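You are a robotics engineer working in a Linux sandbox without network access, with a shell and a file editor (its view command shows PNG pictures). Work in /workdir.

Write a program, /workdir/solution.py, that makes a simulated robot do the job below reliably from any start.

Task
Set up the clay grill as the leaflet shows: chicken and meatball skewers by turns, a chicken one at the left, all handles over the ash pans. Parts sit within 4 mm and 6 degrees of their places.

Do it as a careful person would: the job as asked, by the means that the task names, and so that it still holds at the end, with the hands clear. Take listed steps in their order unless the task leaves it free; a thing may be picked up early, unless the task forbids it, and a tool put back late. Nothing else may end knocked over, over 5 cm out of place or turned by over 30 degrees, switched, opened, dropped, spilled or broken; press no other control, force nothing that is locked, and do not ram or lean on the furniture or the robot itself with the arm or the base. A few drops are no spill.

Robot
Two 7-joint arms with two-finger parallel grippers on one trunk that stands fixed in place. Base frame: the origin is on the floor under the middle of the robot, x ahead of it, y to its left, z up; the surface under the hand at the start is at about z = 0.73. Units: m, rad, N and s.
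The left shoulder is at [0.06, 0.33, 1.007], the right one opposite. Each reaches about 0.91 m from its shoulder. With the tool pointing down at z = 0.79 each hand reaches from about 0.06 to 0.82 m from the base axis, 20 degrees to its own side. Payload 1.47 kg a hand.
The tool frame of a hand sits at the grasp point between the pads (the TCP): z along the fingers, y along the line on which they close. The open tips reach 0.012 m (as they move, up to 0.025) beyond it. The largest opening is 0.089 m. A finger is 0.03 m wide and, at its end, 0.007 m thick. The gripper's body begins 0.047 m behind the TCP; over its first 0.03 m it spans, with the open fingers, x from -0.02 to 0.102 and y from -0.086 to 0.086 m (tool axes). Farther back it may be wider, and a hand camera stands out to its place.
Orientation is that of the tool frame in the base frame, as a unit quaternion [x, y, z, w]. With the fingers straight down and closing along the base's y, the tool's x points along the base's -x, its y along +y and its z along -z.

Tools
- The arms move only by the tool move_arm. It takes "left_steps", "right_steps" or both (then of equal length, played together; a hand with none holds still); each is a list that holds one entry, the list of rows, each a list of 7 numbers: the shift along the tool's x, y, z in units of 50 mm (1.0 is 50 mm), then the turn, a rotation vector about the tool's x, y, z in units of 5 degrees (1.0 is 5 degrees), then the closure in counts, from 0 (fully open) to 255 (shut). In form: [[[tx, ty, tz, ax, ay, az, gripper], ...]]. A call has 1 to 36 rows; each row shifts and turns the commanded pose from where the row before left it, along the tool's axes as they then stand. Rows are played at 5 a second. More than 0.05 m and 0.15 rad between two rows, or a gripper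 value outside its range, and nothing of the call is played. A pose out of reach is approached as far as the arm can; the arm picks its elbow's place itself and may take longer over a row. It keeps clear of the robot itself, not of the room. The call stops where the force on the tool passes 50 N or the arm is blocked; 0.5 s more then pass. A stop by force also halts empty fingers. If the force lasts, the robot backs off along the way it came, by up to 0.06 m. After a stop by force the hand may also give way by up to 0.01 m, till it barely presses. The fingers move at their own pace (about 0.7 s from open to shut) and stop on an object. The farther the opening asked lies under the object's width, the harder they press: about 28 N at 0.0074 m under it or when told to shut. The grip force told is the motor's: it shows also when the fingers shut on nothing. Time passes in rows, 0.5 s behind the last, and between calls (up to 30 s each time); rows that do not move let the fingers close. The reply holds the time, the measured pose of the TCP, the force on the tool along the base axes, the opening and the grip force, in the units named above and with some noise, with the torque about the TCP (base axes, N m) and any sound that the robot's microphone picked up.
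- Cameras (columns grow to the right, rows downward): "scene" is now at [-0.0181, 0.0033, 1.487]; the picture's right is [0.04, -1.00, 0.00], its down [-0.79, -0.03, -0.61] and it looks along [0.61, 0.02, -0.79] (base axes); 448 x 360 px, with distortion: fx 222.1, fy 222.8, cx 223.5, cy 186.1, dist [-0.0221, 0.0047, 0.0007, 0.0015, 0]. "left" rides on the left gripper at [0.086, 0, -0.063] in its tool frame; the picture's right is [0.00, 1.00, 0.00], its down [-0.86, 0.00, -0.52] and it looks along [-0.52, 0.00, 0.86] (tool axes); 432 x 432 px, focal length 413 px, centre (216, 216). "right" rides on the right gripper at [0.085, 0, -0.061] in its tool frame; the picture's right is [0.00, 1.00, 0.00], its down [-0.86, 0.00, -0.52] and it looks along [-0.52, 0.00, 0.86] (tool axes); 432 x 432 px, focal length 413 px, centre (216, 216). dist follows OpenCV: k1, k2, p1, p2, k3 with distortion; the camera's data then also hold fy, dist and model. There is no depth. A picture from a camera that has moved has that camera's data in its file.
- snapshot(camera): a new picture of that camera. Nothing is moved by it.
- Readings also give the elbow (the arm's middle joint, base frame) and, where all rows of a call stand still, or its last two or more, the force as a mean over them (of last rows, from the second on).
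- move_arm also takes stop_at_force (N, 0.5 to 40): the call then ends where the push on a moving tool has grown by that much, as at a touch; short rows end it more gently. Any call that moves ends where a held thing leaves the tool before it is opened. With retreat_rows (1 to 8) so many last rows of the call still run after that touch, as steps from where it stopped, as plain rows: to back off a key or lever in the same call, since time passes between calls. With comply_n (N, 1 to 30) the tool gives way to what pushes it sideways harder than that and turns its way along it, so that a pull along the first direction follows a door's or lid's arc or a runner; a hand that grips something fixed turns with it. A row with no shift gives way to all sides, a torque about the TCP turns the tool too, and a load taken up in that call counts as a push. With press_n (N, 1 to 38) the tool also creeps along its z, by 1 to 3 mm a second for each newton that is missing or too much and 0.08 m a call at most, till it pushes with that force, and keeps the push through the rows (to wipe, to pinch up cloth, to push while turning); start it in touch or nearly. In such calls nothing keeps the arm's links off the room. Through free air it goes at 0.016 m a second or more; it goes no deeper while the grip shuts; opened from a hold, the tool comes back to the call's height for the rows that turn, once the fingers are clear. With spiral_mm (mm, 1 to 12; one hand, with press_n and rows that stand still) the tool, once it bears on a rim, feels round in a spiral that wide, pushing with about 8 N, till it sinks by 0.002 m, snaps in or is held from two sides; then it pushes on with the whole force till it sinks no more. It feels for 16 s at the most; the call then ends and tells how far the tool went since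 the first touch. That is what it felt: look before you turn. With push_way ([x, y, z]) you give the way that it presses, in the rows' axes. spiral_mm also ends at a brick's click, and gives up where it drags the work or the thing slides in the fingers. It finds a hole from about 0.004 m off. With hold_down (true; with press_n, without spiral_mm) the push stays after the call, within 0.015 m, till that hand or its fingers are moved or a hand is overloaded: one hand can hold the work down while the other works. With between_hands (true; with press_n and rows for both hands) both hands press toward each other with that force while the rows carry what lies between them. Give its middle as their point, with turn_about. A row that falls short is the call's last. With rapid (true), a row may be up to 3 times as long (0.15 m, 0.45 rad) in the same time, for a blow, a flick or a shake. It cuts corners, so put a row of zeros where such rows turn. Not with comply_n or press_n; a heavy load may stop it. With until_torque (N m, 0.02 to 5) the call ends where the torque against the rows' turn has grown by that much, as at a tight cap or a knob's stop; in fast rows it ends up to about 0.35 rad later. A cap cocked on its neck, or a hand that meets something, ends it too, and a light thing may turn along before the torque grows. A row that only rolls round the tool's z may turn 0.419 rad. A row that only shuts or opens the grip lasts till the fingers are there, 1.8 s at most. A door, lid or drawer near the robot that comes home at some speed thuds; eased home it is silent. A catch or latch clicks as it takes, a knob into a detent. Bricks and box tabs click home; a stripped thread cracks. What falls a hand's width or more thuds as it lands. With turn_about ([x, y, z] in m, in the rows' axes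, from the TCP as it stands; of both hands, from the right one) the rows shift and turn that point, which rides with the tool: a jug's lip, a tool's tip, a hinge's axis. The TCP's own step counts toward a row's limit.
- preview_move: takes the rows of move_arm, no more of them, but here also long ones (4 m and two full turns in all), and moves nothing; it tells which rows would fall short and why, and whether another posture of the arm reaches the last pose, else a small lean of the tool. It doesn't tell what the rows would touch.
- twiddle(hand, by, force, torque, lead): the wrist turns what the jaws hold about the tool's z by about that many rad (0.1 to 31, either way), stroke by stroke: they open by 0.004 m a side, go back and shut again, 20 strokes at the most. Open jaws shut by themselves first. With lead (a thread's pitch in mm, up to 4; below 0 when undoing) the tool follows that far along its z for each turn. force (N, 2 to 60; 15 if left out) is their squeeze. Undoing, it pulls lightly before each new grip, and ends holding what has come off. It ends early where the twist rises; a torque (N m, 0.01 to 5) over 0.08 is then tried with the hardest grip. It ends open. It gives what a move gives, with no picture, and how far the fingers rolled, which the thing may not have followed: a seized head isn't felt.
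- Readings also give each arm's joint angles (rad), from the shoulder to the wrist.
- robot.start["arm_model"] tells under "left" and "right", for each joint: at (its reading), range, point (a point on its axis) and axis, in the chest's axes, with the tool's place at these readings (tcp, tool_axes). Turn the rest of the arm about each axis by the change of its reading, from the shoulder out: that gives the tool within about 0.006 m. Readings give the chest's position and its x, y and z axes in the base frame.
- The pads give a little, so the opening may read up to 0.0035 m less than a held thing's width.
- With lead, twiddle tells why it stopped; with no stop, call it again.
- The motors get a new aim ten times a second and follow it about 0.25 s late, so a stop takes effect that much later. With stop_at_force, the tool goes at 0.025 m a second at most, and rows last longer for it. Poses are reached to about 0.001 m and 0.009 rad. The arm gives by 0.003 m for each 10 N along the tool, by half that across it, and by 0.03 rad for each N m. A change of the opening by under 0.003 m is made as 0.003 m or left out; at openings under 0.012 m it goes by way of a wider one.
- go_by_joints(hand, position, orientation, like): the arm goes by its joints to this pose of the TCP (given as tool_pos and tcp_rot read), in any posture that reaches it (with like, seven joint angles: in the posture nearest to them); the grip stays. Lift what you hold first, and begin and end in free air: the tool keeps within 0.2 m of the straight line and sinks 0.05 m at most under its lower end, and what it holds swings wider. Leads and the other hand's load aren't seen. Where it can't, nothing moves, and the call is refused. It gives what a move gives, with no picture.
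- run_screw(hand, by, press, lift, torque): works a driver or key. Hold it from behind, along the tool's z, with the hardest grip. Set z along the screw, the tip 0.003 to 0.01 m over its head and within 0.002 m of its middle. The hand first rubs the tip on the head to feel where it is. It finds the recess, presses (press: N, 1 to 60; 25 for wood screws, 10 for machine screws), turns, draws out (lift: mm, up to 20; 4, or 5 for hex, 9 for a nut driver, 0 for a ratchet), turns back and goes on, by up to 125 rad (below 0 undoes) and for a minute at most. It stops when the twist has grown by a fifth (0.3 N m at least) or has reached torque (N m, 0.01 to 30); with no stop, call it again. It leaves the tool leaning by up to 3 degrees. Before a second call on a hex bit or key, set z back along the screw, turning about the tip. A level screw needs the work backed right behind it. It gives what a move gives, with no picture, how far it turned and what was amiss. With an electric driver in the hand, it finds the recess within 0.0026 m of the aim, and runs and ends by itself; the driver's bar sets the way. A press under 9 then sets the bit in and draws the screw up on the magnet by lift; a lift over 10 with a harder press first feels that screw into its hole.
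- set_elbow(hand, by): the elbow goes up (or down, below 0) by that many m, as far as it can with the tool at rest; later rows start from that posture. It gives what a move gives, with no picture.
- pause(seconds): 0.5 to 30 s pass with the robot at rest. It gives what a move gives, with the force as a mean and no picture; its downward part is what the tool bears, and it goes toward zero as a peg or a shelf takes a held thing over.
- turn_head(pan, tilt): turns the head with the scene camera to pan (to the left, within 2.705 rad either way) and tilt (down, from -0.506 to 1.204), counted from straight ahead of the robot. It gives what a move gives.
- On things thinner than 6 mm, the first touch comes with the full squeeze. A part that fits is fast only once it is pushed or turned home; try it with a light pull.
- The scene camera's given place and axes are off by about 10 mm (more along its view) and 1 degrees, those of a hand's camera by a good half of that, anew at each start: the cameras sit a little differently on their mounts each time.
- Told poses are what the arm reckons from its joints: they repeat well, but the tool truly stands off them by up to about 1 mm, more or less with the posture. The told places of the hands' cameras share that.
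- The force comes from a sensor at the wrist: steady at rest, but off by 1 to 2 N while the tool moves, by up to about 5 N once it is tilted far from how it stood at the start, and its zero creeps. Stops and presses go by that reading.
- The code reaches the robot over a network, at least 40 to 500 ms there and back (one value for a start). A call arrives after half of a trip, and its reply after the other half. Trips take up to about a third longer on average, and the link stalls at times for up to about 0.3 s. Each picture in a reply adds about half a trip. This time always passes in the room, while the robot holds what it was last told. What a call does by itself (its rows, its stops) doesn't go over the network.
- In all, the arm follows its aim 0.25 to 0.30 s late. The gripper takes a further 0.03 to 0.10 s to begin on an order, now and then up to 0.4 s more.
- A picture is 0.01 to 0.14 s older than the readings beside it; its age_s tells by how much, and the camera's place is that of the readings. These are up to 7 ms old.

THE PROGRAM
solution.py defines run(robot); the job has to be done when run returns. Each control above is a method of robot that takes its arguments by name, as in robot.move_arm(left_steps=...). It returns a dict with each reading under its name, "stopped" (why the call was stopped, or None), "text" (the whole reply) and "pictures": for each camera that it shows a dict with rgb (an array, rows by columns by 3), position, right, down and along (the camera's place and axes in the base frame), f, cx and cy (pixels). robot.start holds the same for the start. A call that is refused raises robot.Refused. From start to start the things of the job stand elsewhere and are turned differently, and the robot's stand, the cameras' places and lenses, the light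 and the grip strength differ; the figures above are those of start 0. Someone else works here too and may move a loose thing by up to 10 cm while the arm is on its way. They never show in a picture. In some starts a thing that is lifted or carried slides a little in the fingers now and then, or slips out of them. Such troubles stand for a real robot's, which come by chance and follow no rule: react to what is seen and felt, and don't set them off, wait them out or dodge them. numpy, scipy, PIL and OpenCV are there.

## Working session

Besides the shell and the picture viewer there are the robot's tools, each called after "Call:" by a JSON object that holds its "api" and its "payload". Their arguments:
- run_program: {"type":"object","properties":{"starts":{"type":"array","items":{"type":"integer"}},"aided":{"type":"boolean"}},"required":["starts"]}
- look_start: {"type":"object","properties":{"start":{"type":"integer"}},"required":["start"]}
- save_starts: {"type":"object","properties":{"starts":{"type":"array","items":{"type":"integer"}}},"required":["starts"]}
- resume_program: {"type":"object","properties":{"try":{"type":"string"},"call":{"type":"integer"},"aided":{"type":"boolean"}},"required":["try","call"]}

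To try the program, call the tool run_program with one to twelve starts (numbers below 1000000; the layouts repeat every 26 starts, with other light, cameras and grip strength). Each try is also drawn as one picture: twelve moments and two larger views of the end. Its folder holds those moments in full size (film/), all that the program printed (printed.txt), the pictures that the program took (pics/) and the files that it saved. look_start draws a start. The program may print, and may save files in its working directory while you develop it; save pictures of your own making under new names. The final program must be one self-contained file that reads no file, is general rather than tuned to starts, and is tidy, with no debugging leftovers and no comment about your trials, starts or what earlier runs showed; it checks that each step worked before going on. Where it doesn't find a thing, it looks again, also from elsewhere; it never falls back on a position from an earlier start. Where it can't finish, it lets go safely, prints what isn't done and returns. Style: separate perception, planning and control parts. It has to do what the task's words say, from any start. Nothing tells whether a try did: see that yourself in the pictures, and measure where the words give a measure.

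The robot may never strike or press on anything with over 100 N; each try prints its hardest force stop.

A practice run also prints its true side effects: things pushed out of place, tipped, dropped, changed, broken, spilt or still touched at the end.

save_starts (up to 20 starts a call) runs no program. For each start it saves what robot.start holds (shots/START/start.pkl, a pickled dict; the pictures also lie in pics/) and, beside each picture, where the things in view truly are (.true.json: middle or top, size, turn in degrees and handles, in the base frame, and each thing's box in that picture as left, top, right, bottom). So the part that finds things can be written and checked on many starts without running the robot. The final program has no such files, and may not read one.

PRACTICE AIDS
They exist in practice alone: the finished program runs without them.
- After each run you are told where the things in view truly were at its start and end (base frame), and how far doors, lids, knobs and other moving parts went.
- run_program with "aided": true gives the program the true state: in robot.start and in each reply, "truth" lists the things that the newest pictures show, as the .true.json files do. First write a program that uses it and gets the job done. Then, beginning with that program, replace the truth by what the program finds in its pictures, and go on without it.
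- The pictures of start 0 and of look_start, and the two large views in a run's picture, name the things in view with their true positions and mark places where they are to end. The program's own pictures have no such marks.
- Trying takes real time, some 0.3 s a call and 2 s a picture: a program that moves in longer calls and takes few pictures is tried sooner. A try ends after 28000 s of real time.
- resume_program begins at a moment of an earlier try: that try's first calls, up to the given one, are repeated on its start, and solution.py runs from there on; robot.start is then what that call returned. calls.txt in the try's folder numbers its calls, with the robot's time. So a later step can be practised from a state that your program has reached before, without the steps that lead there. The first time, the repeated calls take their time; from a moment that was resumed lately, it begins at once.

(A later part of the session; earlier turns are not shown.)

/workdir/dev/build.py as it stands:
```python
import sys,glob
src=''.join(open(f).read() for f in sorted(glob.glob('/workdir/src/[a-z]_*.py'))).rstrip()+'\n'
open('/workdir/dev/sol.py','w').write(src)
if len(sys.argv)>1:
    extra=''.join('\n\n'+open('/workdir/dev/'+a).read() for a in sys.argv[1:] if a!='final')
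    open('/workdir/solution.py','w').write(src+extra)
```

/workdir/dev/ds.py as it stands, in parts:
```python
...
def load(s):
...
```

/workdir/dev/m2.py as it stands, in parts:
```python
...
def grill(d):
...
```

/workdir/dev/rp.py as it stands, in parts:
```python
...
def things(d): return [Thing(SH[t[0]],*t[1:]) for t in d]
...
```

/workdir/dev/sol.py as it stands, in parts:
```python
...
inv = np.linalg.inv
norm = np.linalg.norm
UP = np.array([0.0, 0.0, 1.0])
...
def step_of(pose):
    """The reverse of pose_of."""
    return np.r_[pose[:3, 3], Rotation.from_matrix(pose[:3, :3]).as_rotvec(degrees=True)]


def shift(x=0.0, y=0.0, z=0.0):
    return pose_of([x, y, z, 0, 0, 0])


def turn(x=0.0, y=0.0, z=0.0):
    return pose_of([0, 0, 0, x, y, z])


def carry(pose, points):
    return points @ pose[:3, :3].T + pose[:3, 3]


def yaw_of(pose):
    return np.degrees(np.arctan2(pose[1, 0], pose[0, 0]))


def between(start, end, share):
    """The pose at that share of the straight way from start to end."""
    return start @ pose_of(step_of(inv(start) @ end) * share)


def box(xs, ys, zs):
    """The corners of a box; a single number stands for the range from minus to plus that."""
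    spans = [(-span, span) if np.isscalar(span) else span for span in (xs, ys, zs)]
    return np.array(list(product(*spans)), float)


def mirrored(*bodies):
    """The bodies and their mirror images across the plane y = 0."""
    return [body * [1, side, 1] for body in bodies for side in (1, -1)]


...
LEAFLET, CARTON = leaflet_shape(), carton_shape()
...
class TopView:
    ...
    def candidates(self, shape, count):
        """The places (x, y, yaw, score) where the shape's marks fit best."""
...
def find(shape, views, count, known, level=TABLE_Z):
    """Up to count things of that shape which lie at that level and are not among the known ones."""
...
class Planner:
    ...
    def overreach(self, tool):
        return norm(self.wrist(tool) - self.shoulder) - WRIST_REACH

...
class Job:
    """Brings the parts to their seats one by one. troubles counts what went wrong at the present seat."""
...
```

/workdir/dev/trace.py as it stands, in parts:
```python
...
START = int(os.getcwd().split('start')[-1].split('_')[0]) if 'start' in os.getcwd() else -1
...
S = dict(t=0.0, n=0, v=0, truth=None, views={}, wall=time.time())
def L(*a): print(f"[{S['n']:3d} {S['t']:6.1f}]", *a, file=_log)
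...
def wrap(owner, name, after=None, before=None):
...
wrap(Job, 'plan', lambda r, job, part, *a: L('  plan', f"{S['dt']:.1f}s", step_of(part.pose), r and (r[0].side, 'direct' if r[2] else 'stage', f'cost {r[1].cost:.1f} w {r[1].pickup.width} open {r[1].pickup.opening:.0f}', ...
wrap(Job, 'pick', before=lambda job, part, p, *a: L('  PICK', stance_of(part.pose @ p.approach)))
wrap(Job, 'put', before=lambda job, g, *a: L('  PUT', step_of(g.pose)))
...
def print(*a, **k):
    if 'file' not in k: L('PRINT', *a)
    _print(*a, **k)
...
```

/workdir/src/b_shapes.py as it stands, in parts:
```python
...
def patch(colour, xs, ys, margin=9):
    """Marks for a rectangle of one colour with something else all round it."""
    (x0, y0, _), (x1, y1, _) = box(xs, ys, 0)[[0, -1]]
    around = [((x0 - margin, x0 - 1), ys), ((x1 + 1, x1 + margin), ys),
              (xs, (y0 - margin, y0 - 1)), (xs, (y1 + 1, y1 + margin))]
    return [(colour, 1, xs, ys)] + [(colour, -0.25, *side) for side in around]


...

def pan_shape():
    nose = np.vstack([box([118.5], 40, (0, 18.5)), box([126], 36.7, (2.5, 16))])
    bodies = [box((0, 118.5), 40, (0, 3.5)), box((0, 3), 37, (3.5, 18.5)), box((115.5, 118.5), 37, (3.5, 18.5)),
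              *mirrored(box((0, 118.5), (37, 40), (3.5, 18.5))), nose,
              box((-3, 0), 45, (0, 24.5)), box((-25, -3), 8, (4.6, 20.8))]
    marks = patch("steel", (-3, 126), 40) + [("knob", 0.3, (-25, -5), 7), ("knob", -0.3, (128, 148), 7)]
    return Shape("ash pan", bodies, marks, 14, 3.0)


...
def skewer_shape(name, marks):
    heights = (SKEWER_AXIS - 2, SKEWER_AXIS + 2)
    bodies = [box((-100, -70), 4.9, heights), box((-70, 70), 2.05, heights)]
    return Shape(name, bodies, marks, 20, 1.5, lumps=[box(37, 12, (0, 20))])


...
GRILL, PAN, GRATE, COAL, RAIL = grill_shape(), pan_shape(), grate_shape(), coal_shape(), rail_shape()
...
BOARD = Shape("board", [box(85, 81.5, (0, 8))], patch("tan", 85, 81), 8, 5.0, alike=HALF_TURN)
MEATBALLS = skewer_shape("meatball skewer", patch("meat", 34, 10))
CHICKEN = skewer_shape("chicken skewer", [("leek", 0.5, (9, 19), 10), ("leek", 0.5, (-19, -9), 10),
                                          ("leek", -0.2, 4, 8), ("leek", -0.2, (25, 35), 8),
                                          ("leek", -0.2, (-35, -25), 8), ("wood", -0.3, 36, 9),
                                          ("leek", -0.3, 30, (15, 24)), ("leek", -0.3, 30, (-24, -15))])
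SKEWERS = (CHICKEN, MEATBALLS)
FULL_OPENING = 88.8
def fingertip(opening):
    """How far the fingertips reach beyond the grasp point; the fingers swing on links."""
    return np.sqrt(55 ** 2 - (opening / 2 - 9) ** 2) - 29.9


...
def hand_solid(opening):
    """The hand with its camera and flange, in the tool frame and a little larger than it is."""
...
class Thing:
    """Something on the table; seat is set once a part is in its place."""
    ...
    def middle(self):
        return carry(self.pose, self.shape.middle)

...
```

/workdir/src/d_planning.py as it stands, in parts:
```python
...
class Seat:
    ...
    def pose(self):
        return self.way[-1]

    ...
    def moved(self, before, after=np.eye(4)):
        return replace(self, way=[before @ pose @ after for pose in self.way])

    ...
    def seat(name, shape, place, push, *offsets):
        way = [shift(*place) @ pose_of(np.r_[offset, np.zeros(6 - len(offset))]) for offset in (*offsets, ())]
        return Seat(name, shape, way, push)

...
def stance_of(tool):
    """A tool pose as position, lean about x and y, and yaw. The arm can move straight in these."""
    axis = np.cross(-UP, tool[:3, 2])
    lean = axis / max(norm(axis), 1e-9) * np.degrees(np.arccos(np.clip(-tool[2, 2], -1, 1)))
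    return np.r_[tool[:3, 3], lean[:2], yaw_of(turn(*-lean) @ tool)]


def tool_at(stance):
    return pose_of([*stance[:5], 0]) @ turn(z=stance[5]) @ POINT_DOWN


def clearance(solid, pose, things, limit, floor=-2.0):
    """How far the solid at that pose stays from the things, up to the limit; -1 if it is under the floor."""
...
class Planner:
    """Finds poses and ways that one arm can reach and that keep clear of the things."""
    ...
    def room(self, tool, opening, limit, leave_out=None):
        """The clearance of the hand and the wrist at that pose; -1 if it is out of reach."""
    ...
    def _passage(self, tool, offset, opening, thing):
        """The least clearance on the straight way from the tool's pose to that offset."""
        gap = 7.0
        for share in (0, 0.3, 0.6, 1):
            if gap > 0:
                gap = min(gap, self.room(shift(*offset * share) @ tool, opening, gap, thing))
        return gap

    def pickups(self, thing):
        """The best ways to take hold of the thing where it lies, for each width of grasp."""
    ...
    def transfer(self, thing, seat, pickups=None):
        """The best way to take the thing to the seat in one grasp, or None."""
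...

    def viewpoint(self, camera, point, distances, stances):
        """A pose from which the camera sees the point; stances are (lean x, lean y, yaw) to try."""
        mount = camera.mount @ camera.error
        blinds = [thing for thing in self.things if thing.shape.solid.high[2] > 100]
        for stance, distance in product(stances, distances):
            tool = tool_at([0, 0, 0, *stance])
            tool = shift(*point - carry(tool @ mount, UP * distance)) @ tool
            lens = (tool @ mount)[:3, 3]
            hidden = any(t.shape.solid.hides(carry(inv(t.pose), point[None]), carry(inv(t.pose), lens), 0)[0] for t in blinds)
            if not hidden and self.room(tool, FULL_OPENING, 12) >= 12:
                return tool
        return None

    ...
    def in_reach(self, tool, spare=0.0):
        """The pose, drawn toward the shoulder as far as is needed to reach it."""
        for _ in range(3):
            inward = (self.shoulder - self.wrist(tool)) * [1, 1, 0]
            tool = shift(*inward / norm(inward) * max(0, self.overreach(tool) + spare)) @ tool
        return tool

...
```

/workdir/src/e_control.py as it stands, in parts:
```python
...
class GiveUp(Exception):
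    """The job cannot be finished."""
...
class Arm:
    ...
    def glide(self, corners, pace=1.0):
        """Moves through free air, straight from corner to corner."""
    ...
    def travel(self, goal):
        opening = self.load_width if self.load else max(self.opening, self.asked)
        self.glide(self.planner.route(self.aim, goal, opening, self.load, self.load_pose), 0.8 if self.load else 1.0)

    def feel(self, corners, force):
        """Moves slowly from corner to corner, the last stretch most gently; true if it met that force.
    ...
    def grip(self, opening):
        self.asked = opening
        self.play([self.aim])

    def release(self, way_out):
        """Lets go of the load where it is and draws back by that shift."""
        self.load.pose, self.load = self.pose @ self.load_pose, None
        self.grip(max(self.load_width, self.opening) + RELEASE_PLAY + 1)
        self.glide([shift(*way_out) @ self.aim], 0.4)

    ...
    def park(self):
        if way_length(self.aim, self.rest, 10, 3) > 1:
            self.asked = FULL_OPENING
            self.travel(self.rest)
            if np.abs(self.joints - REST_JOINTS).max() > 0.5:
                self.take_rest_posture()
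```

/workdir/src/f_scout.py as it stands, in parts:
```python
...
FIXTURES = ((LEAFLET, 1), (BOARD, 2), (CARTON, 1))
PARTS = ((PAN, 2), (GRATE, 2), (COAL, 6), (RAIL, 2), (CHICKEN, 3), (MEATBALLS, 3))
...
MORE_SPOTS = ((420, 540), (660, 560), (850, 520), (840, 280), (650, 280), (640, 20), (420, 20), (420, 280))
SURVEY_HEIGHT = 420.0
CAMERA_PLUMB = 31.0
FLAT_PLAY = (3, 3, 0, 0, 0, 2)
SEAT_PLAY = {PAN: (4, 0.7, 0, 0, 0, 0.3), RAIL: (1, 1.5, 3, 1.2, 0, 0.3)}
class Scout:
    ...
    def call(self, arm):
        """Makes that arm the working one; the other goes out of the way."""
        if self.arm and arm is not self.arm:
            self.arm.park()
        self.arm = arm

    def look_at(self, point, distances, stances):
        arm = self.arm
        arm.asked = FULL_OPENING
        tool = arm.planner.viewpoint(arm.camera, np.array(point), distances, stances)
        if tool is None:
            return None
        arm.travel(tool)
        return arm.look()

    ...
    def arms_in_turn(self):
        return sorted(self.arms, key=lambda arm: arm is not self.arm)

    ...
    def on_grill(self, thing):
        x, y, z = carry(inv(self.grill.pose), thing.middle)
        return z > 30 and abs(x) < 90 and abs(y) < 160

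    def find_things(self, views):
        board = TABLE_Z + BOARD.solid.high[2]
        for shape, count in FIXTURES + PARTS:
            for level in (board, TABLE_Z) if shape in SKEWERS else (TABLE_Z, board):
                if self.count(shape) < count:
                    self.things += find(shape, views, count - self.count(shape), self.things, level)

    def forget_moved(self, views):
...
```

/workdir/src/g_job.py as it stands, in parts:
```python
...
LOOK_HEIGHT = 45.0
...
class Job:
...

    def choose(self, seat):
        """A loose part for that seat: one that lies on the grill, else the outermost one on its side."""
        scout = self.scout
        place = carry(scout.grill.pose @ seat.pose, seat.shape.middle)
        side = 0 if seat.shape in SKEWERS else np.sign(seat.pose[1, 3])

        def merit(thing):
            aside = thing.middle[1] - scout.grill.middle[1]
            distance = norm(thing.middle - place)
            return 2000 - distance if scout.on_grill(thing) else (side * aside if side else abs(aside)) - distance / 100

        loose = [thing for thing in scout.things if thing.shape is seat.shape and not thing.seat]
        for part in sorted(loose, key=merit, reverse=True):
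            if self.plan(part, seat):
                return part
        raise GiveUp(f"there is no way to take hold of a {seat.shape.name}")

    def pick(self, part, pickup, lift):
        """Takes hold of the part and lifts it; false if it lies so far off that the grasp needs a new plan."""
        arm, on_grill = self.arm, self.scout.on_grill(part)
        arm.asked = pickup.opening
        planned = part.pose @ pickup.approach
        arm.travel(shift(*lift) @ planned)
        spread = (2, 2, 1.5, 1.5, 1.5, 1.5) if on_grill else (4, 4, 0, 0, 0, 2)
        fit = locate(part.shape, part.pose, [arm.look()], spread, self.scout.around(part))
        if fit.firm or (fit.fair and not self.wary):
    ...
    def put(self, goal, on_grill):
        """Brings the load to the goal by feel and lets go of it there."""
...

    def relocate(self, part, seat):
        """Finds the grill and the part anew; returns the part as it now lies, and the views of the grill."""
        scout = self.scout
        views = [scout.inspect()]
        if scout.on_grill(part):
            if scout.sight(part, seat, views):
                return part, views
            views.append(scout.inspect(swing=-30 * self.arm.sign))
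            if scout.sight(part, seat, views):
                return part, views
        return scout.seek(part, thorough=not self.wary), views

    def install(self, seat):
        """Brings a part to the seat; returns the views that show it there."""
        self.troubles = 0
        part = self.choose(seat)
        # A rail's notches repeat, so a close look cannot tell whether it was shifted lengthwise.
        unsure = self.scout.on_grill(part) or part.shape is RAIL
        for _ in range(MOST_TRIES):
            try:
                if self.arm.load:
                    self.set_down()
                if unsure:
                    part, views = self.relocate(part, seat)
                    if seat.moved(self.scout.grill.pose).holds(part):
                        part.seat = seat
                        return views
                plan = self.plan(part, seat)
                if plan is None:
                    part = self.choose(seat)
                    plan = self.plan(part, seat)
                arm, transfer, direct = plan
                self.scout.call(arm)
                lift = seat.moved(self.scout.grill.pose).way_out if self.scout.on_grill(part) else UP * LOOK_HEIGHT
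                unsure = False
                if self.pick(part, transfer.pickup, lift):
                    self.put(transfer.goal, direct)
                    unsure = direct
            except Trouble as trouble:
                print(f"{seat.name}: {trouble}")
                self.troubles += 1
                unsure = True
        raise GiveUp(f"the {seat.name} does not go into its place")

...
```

```bash
cd /workdir; python3 - <<'E'
p='src/b_shapes.py'; s=open(p).read()
a=s.index("def pan_shape():"); b=s.index("    marks = patch(\"steel\", (-3, 126), 40)")
s=s[:a]+'''def pan_shape():
    walls = (3, 18.7)
    nose = np.vstack([box([118.5], 39.7, (0, 18.7)), box([126], 36.7, (2.5, 16))])
    bodies = [box((0, 118.5), 39.7, (0, 3)), box((0, 3.2), 37, walls), box((115.5, 118.5), 37, walls),
              *mirrored(box((0, 118.5), (37, 39.7), walls)), nose,
              box((-2.5, 0), 45, (0, 24.5)), box((-25, -2.5), 7.8, (4.6, 21.2))]
'''+s[b:]
s=s.replace("box((-100, -70), 4.9, heights)","box((-99.6, -70), 4.9, heights)")
open(p,'w').write(s)

p='src/d_planning.py'; s=open(p).read()
s=s.replace('''    def viewpoint(self''','''    def shove(self, thing):
        """The first and last pose of shut fingers that push the thing to where it can be taken, or None."""
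        others = [other for other in self.things if other is not thing]
        blocks = [other for other in others if other.top > thing.pose[2, 3] + 1]
        for distance, heading in product((40, 80, 120, 160), (0, 90, 180, 270)):
            forward = (thing.pose @ turn(z=heading))[:3, 0]
            poses = [shift(*forward * gone) @ thing.pose for gone in range(20, distance + 1, 20)]
            if all(clearance(thing.shape.solid, pose, blocks, 2) >= 2 for pose in poses) \\
                    and Planner(self.shoulder, others).pickups(Thing(thing.shape, poses[-1])):
                for tool in self._behind(thing, forward):
                    way = [shift(*forward * gone) @ tool for gone in np.linspace(0, distance + 4, 5)]
                    if all(self._passage(pose, UP * 45, 0, thing) > 1.5 for pose in way):
                        return tool, way[-1]
        return None

    def _behind(self, thing, forward):
        """Poses of the shut hand with its fingertips just behind the thing, the most upright first."""
        reach = ((thing.middle - carry(thing.pose, thing.shape.solid.corners)) @ forward).max()
        leans = sorted(product((0, 15, -15, 30, -30), repeat=2), key=norm)
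        for lean, yaw in product(leans, (0, 90, -90)):
            tool = tool_at([0, 0, 0, *lean, yaw_of(thing.pose) + yaw])
            tips = carry(tool, box(15.5, 7, [fingertip(0)]))
            place = thing.middle - tips.mean(0) - forward * (reach + 4 + ((tips - tips.mean(0)) @ forward).max())
            tool = shift(*place[:2], thing.pose[2, 3] + 3 - tips[:, 2].min()) @ tool
            if clearance(hand_solid(0), tool, [thing], 1) > 0:
                yield tool

    def viewpoint(self''')
open(p,'w').write(s)

p='src/e_control.py'; s=open(p).read()
s=s.replace('''    def release(self''','''    def open_fully(self):
        """Rises until there is room for the open hand; the fingers open with the next move."""
        if self.asked < FULL_OPENING:
            above = [self.planner.in_reach(shift(z=height) @ self.aim, 0.3) for height in range(0, 175, 25)]
            self.glide([next((tool for tool in above if self.planner.room(tool, FULL_OPENING, 3) >= 3), above[-1])])
            self.asked = FULL_OPENING

    def release(self''')
s=s.replace('''            self.asked = FULL_OPENING
            self.travel(self.rest)''','''            self.open_fully()
            self.travel(self.rest)''')
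open(p,'w').write(s)

p='src/f_scout.py'; s=open(p).read()
s=s.replace('''        arm.asked = FULL_OPENING
        tool = arm.planner.viewpoint(arm.camera, np.array(point), distances, stances)
        if tool is None:
            return None
''','''        tool = arm.planner.viewpoint(arm.camera, np.array(point), distances, stances)
        if tool is None:
            return None
        arm.open_fully()
''')
s=s.replace('''    def find_things(self, views):
        board = TABLE_Z + BOARD.solid.high[2]
        for shape, count in FIXTURES + PARTS:
            for level in (board, TABLE_Z) if shape in SKEWERS else (TABLE_Z, board):
                if self.count(shape) < count:
                    self.things += find(shape, views, count - self.count(shape), self.things, level)
''','''    def lies_right(self, thing):
        """Whether the thing is at the height of what is under it, as far as that is known."""
        boards = [board for board in self.things if board.shape is BOARD]
        if thing.shape is BOARD or len(boards) < 2:
            return True
        inside = min(BOARD.solid.distance(carry(inv(b.pose), thing.middle[None]) * [1, 1, 0] + UP)[0] for b in boards)
        return (inside < 0) == (thing.pose[2, 3] > TABLE_Z + 1)

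    def find_things(self, views):
        for shape, count in FIXTURES + PARTS:
            for level in (BOARD_Z, TABLE_Z) if shape in SKEWERS else (TABLE_Z, BOARD_Z):
                if self.count(shape) < count:
                    found = find(shape, views, count - self.count(shape), self.things, level)
                    self.things += filter(self.lies_right, found)
''')
s=s.replace("SURVEY_HEIGHT = 420.0\n","SURVEY_HEIGHT = 420.0\nBOARD_Z = TABLE_Z + BOARD.solid.high[2]\n")
open(p,'w').write(s)

p='src/g_job.py'; s=open(p).read()
a=s.index("    def choose(self, seat):"); b=s.index("    def pick(self")
s=s[:a]+'''    def candidates(self, seat):
        """The loose parts for that seat: first those on the grill, then from its side of the table inward."""
        scout = self.scout
        place = carry(scout.grill.pose @ seat.pose, seat.shape.middle)
        side = 0 if seat.shape in SKEWERS else np.sign(seat.pose[1, 3])

        def merit(thing):
            aside, distance = thing.middle[1] - scout.grill.middle[1], norm(thing.middle - place)
            if scout.on_grill(thing):
                return 2000 - distance
            return (side * aside if side else abs(aside)) - distance / 100

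        loose = [thing for thing in scout.things if thing.shape is seat.shape and not thing.seat]
        return sorted(loose, key=merit, reverse=True)

    def choose(self, favourite, seat):
        """That part or else another one for which there is a plan, and the plan."""
        for part in dict.fromkeys([favourite, *self.candidates(seat)]):
            plan = self.plan(part, seat)
            if plan:
                return part, plan
        return favourite, None

    def shove(self, part):
        """Pushes a part that cannot be taken where it lies out into the open."""
        for arm in self.scout.arms_in_turn():
            way = None if self.scout.on_grill(part) else arm.planner.shove(part)
            if way:
                start, end = way
                self.scout.call(arm)
                arm.grip(0)
                arm.travel(shift(z=LOOK_HEIGHT) @ start)
                if not arm.feel([shift(z=5) @ start, start], 5):
                    arm.feel([between(start, end, 0.9), end], 6)
                    part.pose = shift(*(arm.pose - start)[:2, 3]) @ part.pose
                arm.glide([shift(z=LOOK_HEIGHT) @ between(arm.aim, start, 0.05)], 0.5)
                return
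        raise GiveUp(f"there is no way to take hold of a {part.shape.name}")

'''+s[b:]
s=s.replace("        part = self.choose(seat)\n        # A rail","        part = self.candidates(seat)[0]\n        # A rail")
a=s.index("                plan = self.plan(part, seat)\n                if plan is None:"); b=s.index("            except Trouble as trouble:")
s=s[:a]+'''                part, plan = self.choose(part, seat)
                if plan:
                    unsure = self.move(part, seat, *plan)
                else:
                    self.shove(part)
                    unsure = True
'''+s[b:]
s=s.replace('''    def relocate(self''','''    def move(self, part, seat, arm, transfer, direct):
        """Carries out a plan; true if the part was let go of in its seat."""
        self.scout.call(arm)
        lift = seat.moved(self.scout.grill.pose).way_out if self.scout.on_grill(part) else UP * LOOK_HEIGHT
        if not self.pick(part, transfer.pickup, lift):
            return False
        self.put(transfer.goal, direct)
        return direct

    def relocate(self''')
open(p,'w').write(s)
p='dev/trace.py'; s=open(p).read()
s=s.replace("wrap(Job, 'pick'","wrap(Planner, 'shove', lambda r, pl, t: L('PRINT shove', f\"{S['dt']:.0f}s\", r and (stance_of(r[0]), r[1][:2, 3])))\nwrap(Job, 'pick'",1)
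open(p,'w').write(s)
E
cd dev; python3 build.py; cat > t16.py <<'E'
from rp import *
import sys
F=pickle.load(open('/tmp/fails1.pkl','rb'))
for name,W in F:
    T=things(W); sh=COAL if 'coal' in name else CHICKEN if 'chick' in name else MEATBALLS
    p=[t for t in T if t.shape is sh and not t.seat][0]; t0=time.time()
    for s in (1,-1):
        r=Planner(np.array([60,330*s,1007.]),T).shove(p)
        if r: break
    print(name,step_of(inv(T[0].pose)@p.pose)[[0,1,5]].round(),s,r and (stance_of(r[0]).round(),(r[1]-r[0])[:2,3].round()),round(time.time()-t0,1))
E
python3 t16.py
```

```text
charcoal stick 6 [122.  92.  -3.] -1 None 5.6
meatball skewer in notch 6 [  35. -176.   -5.] -1 (array([ 735., -119.,  769.,   15.,    0.,  -90.]), array([-44.,  -0.])) 1.2
charcoal stick 6 [122. -85.  22.] -1 None 2.5
meatball skewer in notch 6 [  32. -181.   -3.] -1 (array([ 751., -128.,  769.,   15.,    0.,  -84.]), array([-44.,  -4.])) 1.0
charcoal stick 6 [ 122. -131.   -5.] -1 None 4.8
meatball skewer in notch 6 [  41. -190.   -6.] -1 (array([ 773., -154.,  769.,   15.,  -15.,   -5.]), array([-44.,   4.])) 1.0
meatball skewer in notch 6 [  62. -208.   -6.] -1 (array([ 794., -165.,  769.,   -0.,  -15.,   -5.]), array([-44.,   4.])) 1.0
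meatball skewer in notch 6 [  79. -201.   -5.] -1 (array([ 691., -109.,  769.,   15.,   15.,  -90.]), array([  0., -44.])) 0.9
chicken skewer in notch 5 [ 30. 181.   6.] 1 (array([731., 229., 769., -15.,  -0.,  93.]), array([-44.,  -2.])) 0.3
charcoal stick 6 [114. 112.  -2.] -1 None 5.7
meatball skewer in notch 6 [  35. -181.   -6.] -1 (array([ 765., -144.,  769.,   15.,    0.,  -95.]), array([-44.,   4.])) 1.1
```

```bash
cd /workdir/dev; cat > t17.py <<'E'
from rp import *
F=pickle.load(open('/tmp/fails1.pkl','rb'))
for name,W in F:
    if 'coal' not in name: continue
    T=things(W); thing=[t for t in T if t.shape is COAL and not t.seat][0]; G=inv(T[0].pose)
    print(step_of(G@thing.pose)[[0,1,5]].round(),[(t.shape.name,step_of(G@t.pose)[[0,1,5]].round()) for t in T if t.shape in(LEAFLET,CARTON,BOARD)])
    for s in (1,-1):
        self=Planner(np.array([60,330*s,1007.]),T); others=[o for o in T if o is not thing]; blocks=[o for o in others if o.top>731]
        for heading in (90,270):
            forward=(thing.pose@turn(z=heading))[:3,0]; tools=list(self._behind(thing,forward))
            ok=[t for t in tools if self._passage(t,UP*45,0,thing)>1.5]; out=f'  {s} {heading} start ok {len(ok)}/{len(tools)} reach {sum(self.overreach(t)<0 for t in tools)}'
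            for distance in (40,80,120,160):
                poses=[shift(*forward*g)@thing.pose for g in range(20,distance+1,20)]
                c=all(clearance(COAL.solid,p,blocks,2)>=2 for p in poses)
                out+=f' | {distance} {int(c)} {c and len(Planner(self.shoulder,others).pickups(Thing(COAL,poses[-1])))} {sum(all(self._passage(shift(*forward*g)@t,UP*45,0,thing)>1.5 for g in np.linspace(0,distance+4,5)) for t in ok)}'
            print(out)
E
python3 t17.py
```

```text
[122.  92.  -3.] [('leaflet', array([207., 118.,   2.])), ('carton', array([ 302., -430.,   -7.])), ('board', array([   3., -283.,   -1.])), ('board', array([-15., 279.,   4.]))]
  1 90 start ok 0/50 reach 22 | 40 1 9 0 | 80 1 41 0 | 120 1 34 0 | 160 1 32 0
  1 270 start ok 1/50 reach 28 | 40 1 0 0 | 80 1 0 0 | 120 1 0 0 | 160 1 0 0
  -1 90 start ok 0/50 reach 11 | 40 1 0 0 | 80 1 0 0 | 120 1 0 0 | 160 1 0 0
  -1 270 start ok 0/50 reach 0 | 40 1 0 0 | 80 1 0 0 | 120 1 0 0 | 160 1 0 0
[122. -85.  22.] [('leaflet', array([ 236., -133.,   -4.])), ('board', array([ 22., 271.,  -7.])), ('board', array([   1., -269.,   -5.])), ('carton', array([ 287., -464.,  -11.]))]
  1 90 start ok 0/51 reach 6 | 40 0 False 0 | 80 0 False 0 | 120 0 False 0 | 160 0 False 0
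  1 270 start ok 0/51 reach 29 | 40 1 0 0 | 80 1 0 0 | 120 1 0 0 | 160 1 0 0
  -1 90 start ok 2/51 reach 19 | 40 0 False 0 | 80 0 False 0 | 120 0 False 0 | 160 0 False 0
  -1 270 start ok 0/51 reach 22 | 40 1 9 0 | 80 1 16 0 | 120 1 16 0 | 160 1 16 0
[ 122. -131.   -5.] [('leaflet', array([232.,  85., -15.])), ('board', array([ -45., -268.,   -3.])), ('board', array([ 37., 264., -10.])), ('carton', array([ 254., -465.,  -14.]))]
  1 90 start ok 0/50 reach 4 | 40 1 0 0 | 80 1 0 0 | 120 1 1 0 | 160 1 17 0
  1 270 start ok 0/50 reach 16 | 40 1 0 0 | 80 1 0 0 | 120 1 0 0 | 160 1 0 0
  -1 90 start ok 8/50 reach 26 | 40 1 0 0 | 80 1 0 0 | 120 1 0 0 | 160 1 0 0
  -1 270 start ok 0/50 reach 15 | 40 1 35 0 | 80 1 34 0 | 120 1 32 0 | 160 1 32 0
[114. 112.  -2.] [('leaflet', array([226., -92.,  12.])), ('board', array([-32., 255.,   6.])), ('board', array([  40., -288.,    7.])), ('carton', array([ 350., -411.,    1.]))]
  1 90 start ok 0/50 reach 24 | 40 1 18 0 | 80 1 33 0 | 120 1 34 0 | 160 1 32 0
  1 270 start ok 3/50 reach 30 | 40 1 0 0 | 80 1 0 0 | 120 1 0 0 | 160 1 0 0
  -1 90 start ok 0/50 reach 9 | 40 1 0 0 | 80 1 0 0 | 120 1 0 0 | 160 1 0 0
  -1 270 start ok 0/50 reach 0 | 40 1 0 0 | 80 1 0 0 | 120 1 0 0 | 160 1 0 0
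```

```bash
cd /workdir; python3 - <<'E'
p='src/d_planning.py'; s=open(p).read()
s=s.replace('''        leans = sorted(product((0, 15, -15, 30, -30), repeat=2), key=norm)
        for lean, yaw in product(leans, (0, 90, -90)):
''','''        leans = sorted(product((0, 8, -8, 17, -17, 30, -30), repeat=2), key=norm)
        for floor, lean, yaw in product((3, 0.65 * thing.shape.solid.high[2]), leans, (0, 90, -90)):
''').replace("thing.pose[2, 3] + 3 - tips[:, 2].min()) @ tool\n            if clearance(hand_solid(0), tool, [thing], 1) > 0:","thing.pose[2, 3] + floor - tips[:, 2].min()) @ tool\n            if self.room(tool, 0, 1) > 0:")
open(p,'w').write(s)
E
cd dev; python3 build.py; python3 t16.py | grep coal; python3 t17.py | cut -c1-150
```

```text
charcoal stick 6 [122.  92.  -3.] 1 (array([746., 115., 775.,  -0.,  -8.,  -3.]), array([ 3., 44.])) 1.3
charcoal stick 6 [122. -85.  22.] -1 None 2.9
charcoal stick 6 [ 122. -131.   -5.] -1 (array([747., -40., 775.,  -0.,  -8.,   3.]), array([  2., -44.])) 3.3
charcoal stick 6 [114. 112.  -2.] 1 (array([742., 138., 773.,  -0.,   0.,  -7.]), array([ 6., 44.])) 1.1
[122.  92.  -3.] [('leaflet', array([207., 118.,   2.])), ('carton', array([ 302., -430.,   -7.])), ('board', array([   3., -283.,   -1.])), ('board',
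  1 90 start ok 2/2 reach 2 | 40 1 9 2 | 80 1 41 1 | 120 1 34 1 | 160 1 32 1
  1 270 start ok 7/8 reach 8 | 40 1 0 2 | 80 1 0 0 | 120 1 0 0 | 160 1 0 0
  -1 90 start ok 0/0 reach 0 | 40 1 0 0 | 80 1 0 0 | 120 1 0 0 | 160 1 0 0
  -1 270 start ok 0/0 reach 0 | 40 1 0 0 | 80 1 0 0 | 120 1 0 0 | 160 1 0 0
[122. -85.  22.] [('leaflet', array([ 236., -133.,   -4.])), ('board', array([ 22., 271.,  -7.])), ('board', array([   1., -269.,   -5.])), ('carton',
  1 90 start ok 0/0 reach 0 | 40 0 False 0 | 80 0 False 0 | 120 0 False 0 | 160 0 False 0
  1 270 start ok 0/0 reach 0 | 40 1 0 0 | 80 1 0 0 | 120 1 0 0 | 160 1 0 0
  -1 90 start ok 5/6 reach 6 | 40 0 False 0 | 80 0 False 0 | 120 0 False 0 | 160 0 False 0
  -1 270 start ok 0/0 reach 0 | 40 1 9 0 | 80 1 16 0 | 120 1 16 0 | 160 1 16 0
[ 122. -131.   -5.] [('leaflet', array([232.,  85., -15.])), ('board', array([ -45., -268.,   -3.])), ('board', array([ 37., 264., -10.])), ('carton',
  1 90 start ok 0/0 reach 0 | 40 1 0 0 | 80 1 0 0 | 120 1 1 0 | 160 1 17 0
  1 270 start ok 0/0 reach 0 | 40 1 0 0 | 80 1 0 0 | 120 1 0 0 | 160 1 0 0
  -1 90 start ok 30/33 reach 33 | 40 1 0 2 | 80 1 0 0 | 120 1 0 0 | 160 1 0 0
  -1 270 start ok 1/1 reach 1 | 40 1 35 1 | 80 1 34 1 | 120 1 32 1 | 160 1 32 1
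[114. 112.  -2.] [('leaflet', array([226., -92.,  12.])), ('board', array([-32., 255.,   6.])), ('board', array([  40., -288.,    7.])), ('carton', ar
  1 90 start ok 2/2 reach 2 | 40 1 18 2 | 80 1 33 2 | 120 1 34 2 | 160 1 32 2
  1 270 start ok 13/15 reach 15 | 40 1 0 2 | 80 1 0 2 | 120 1 0 1 | 160 1 0 0
  -1 90 start ok 0/0 reach 0 | 40 1 0 0 | 80 1 0 0 | 120 1 0 0 | 160 1 0 0
  -1 270 start ok 0/0 reach 0 | 40 1 0 0 | 80 1 0 0 | 120 1 0 0 | 160 1 0 0
```

```bash
cd /workdir/dev; cat > x4.py <<'E'
# ---- practice-only fault injection: pretend there is no grasp
CUR = dict(done=set())
if START in (30, 31):
    _choose = Job.choose
    def choose(self, part, seat):
        if any(k in seat.name for k in ['stick 2', 'stick 6', 'notch 5', 'notch 6', 'left fire', 'front rail', 'right ash']) and seat.name not in CUR['done']:
            CUR['done'].add(seat.name); return part, None
        return _choose(self, part, seat)
    Job.choose = choose
E
python3 build.py trace.py x4.py
```

```text
(no output)
```

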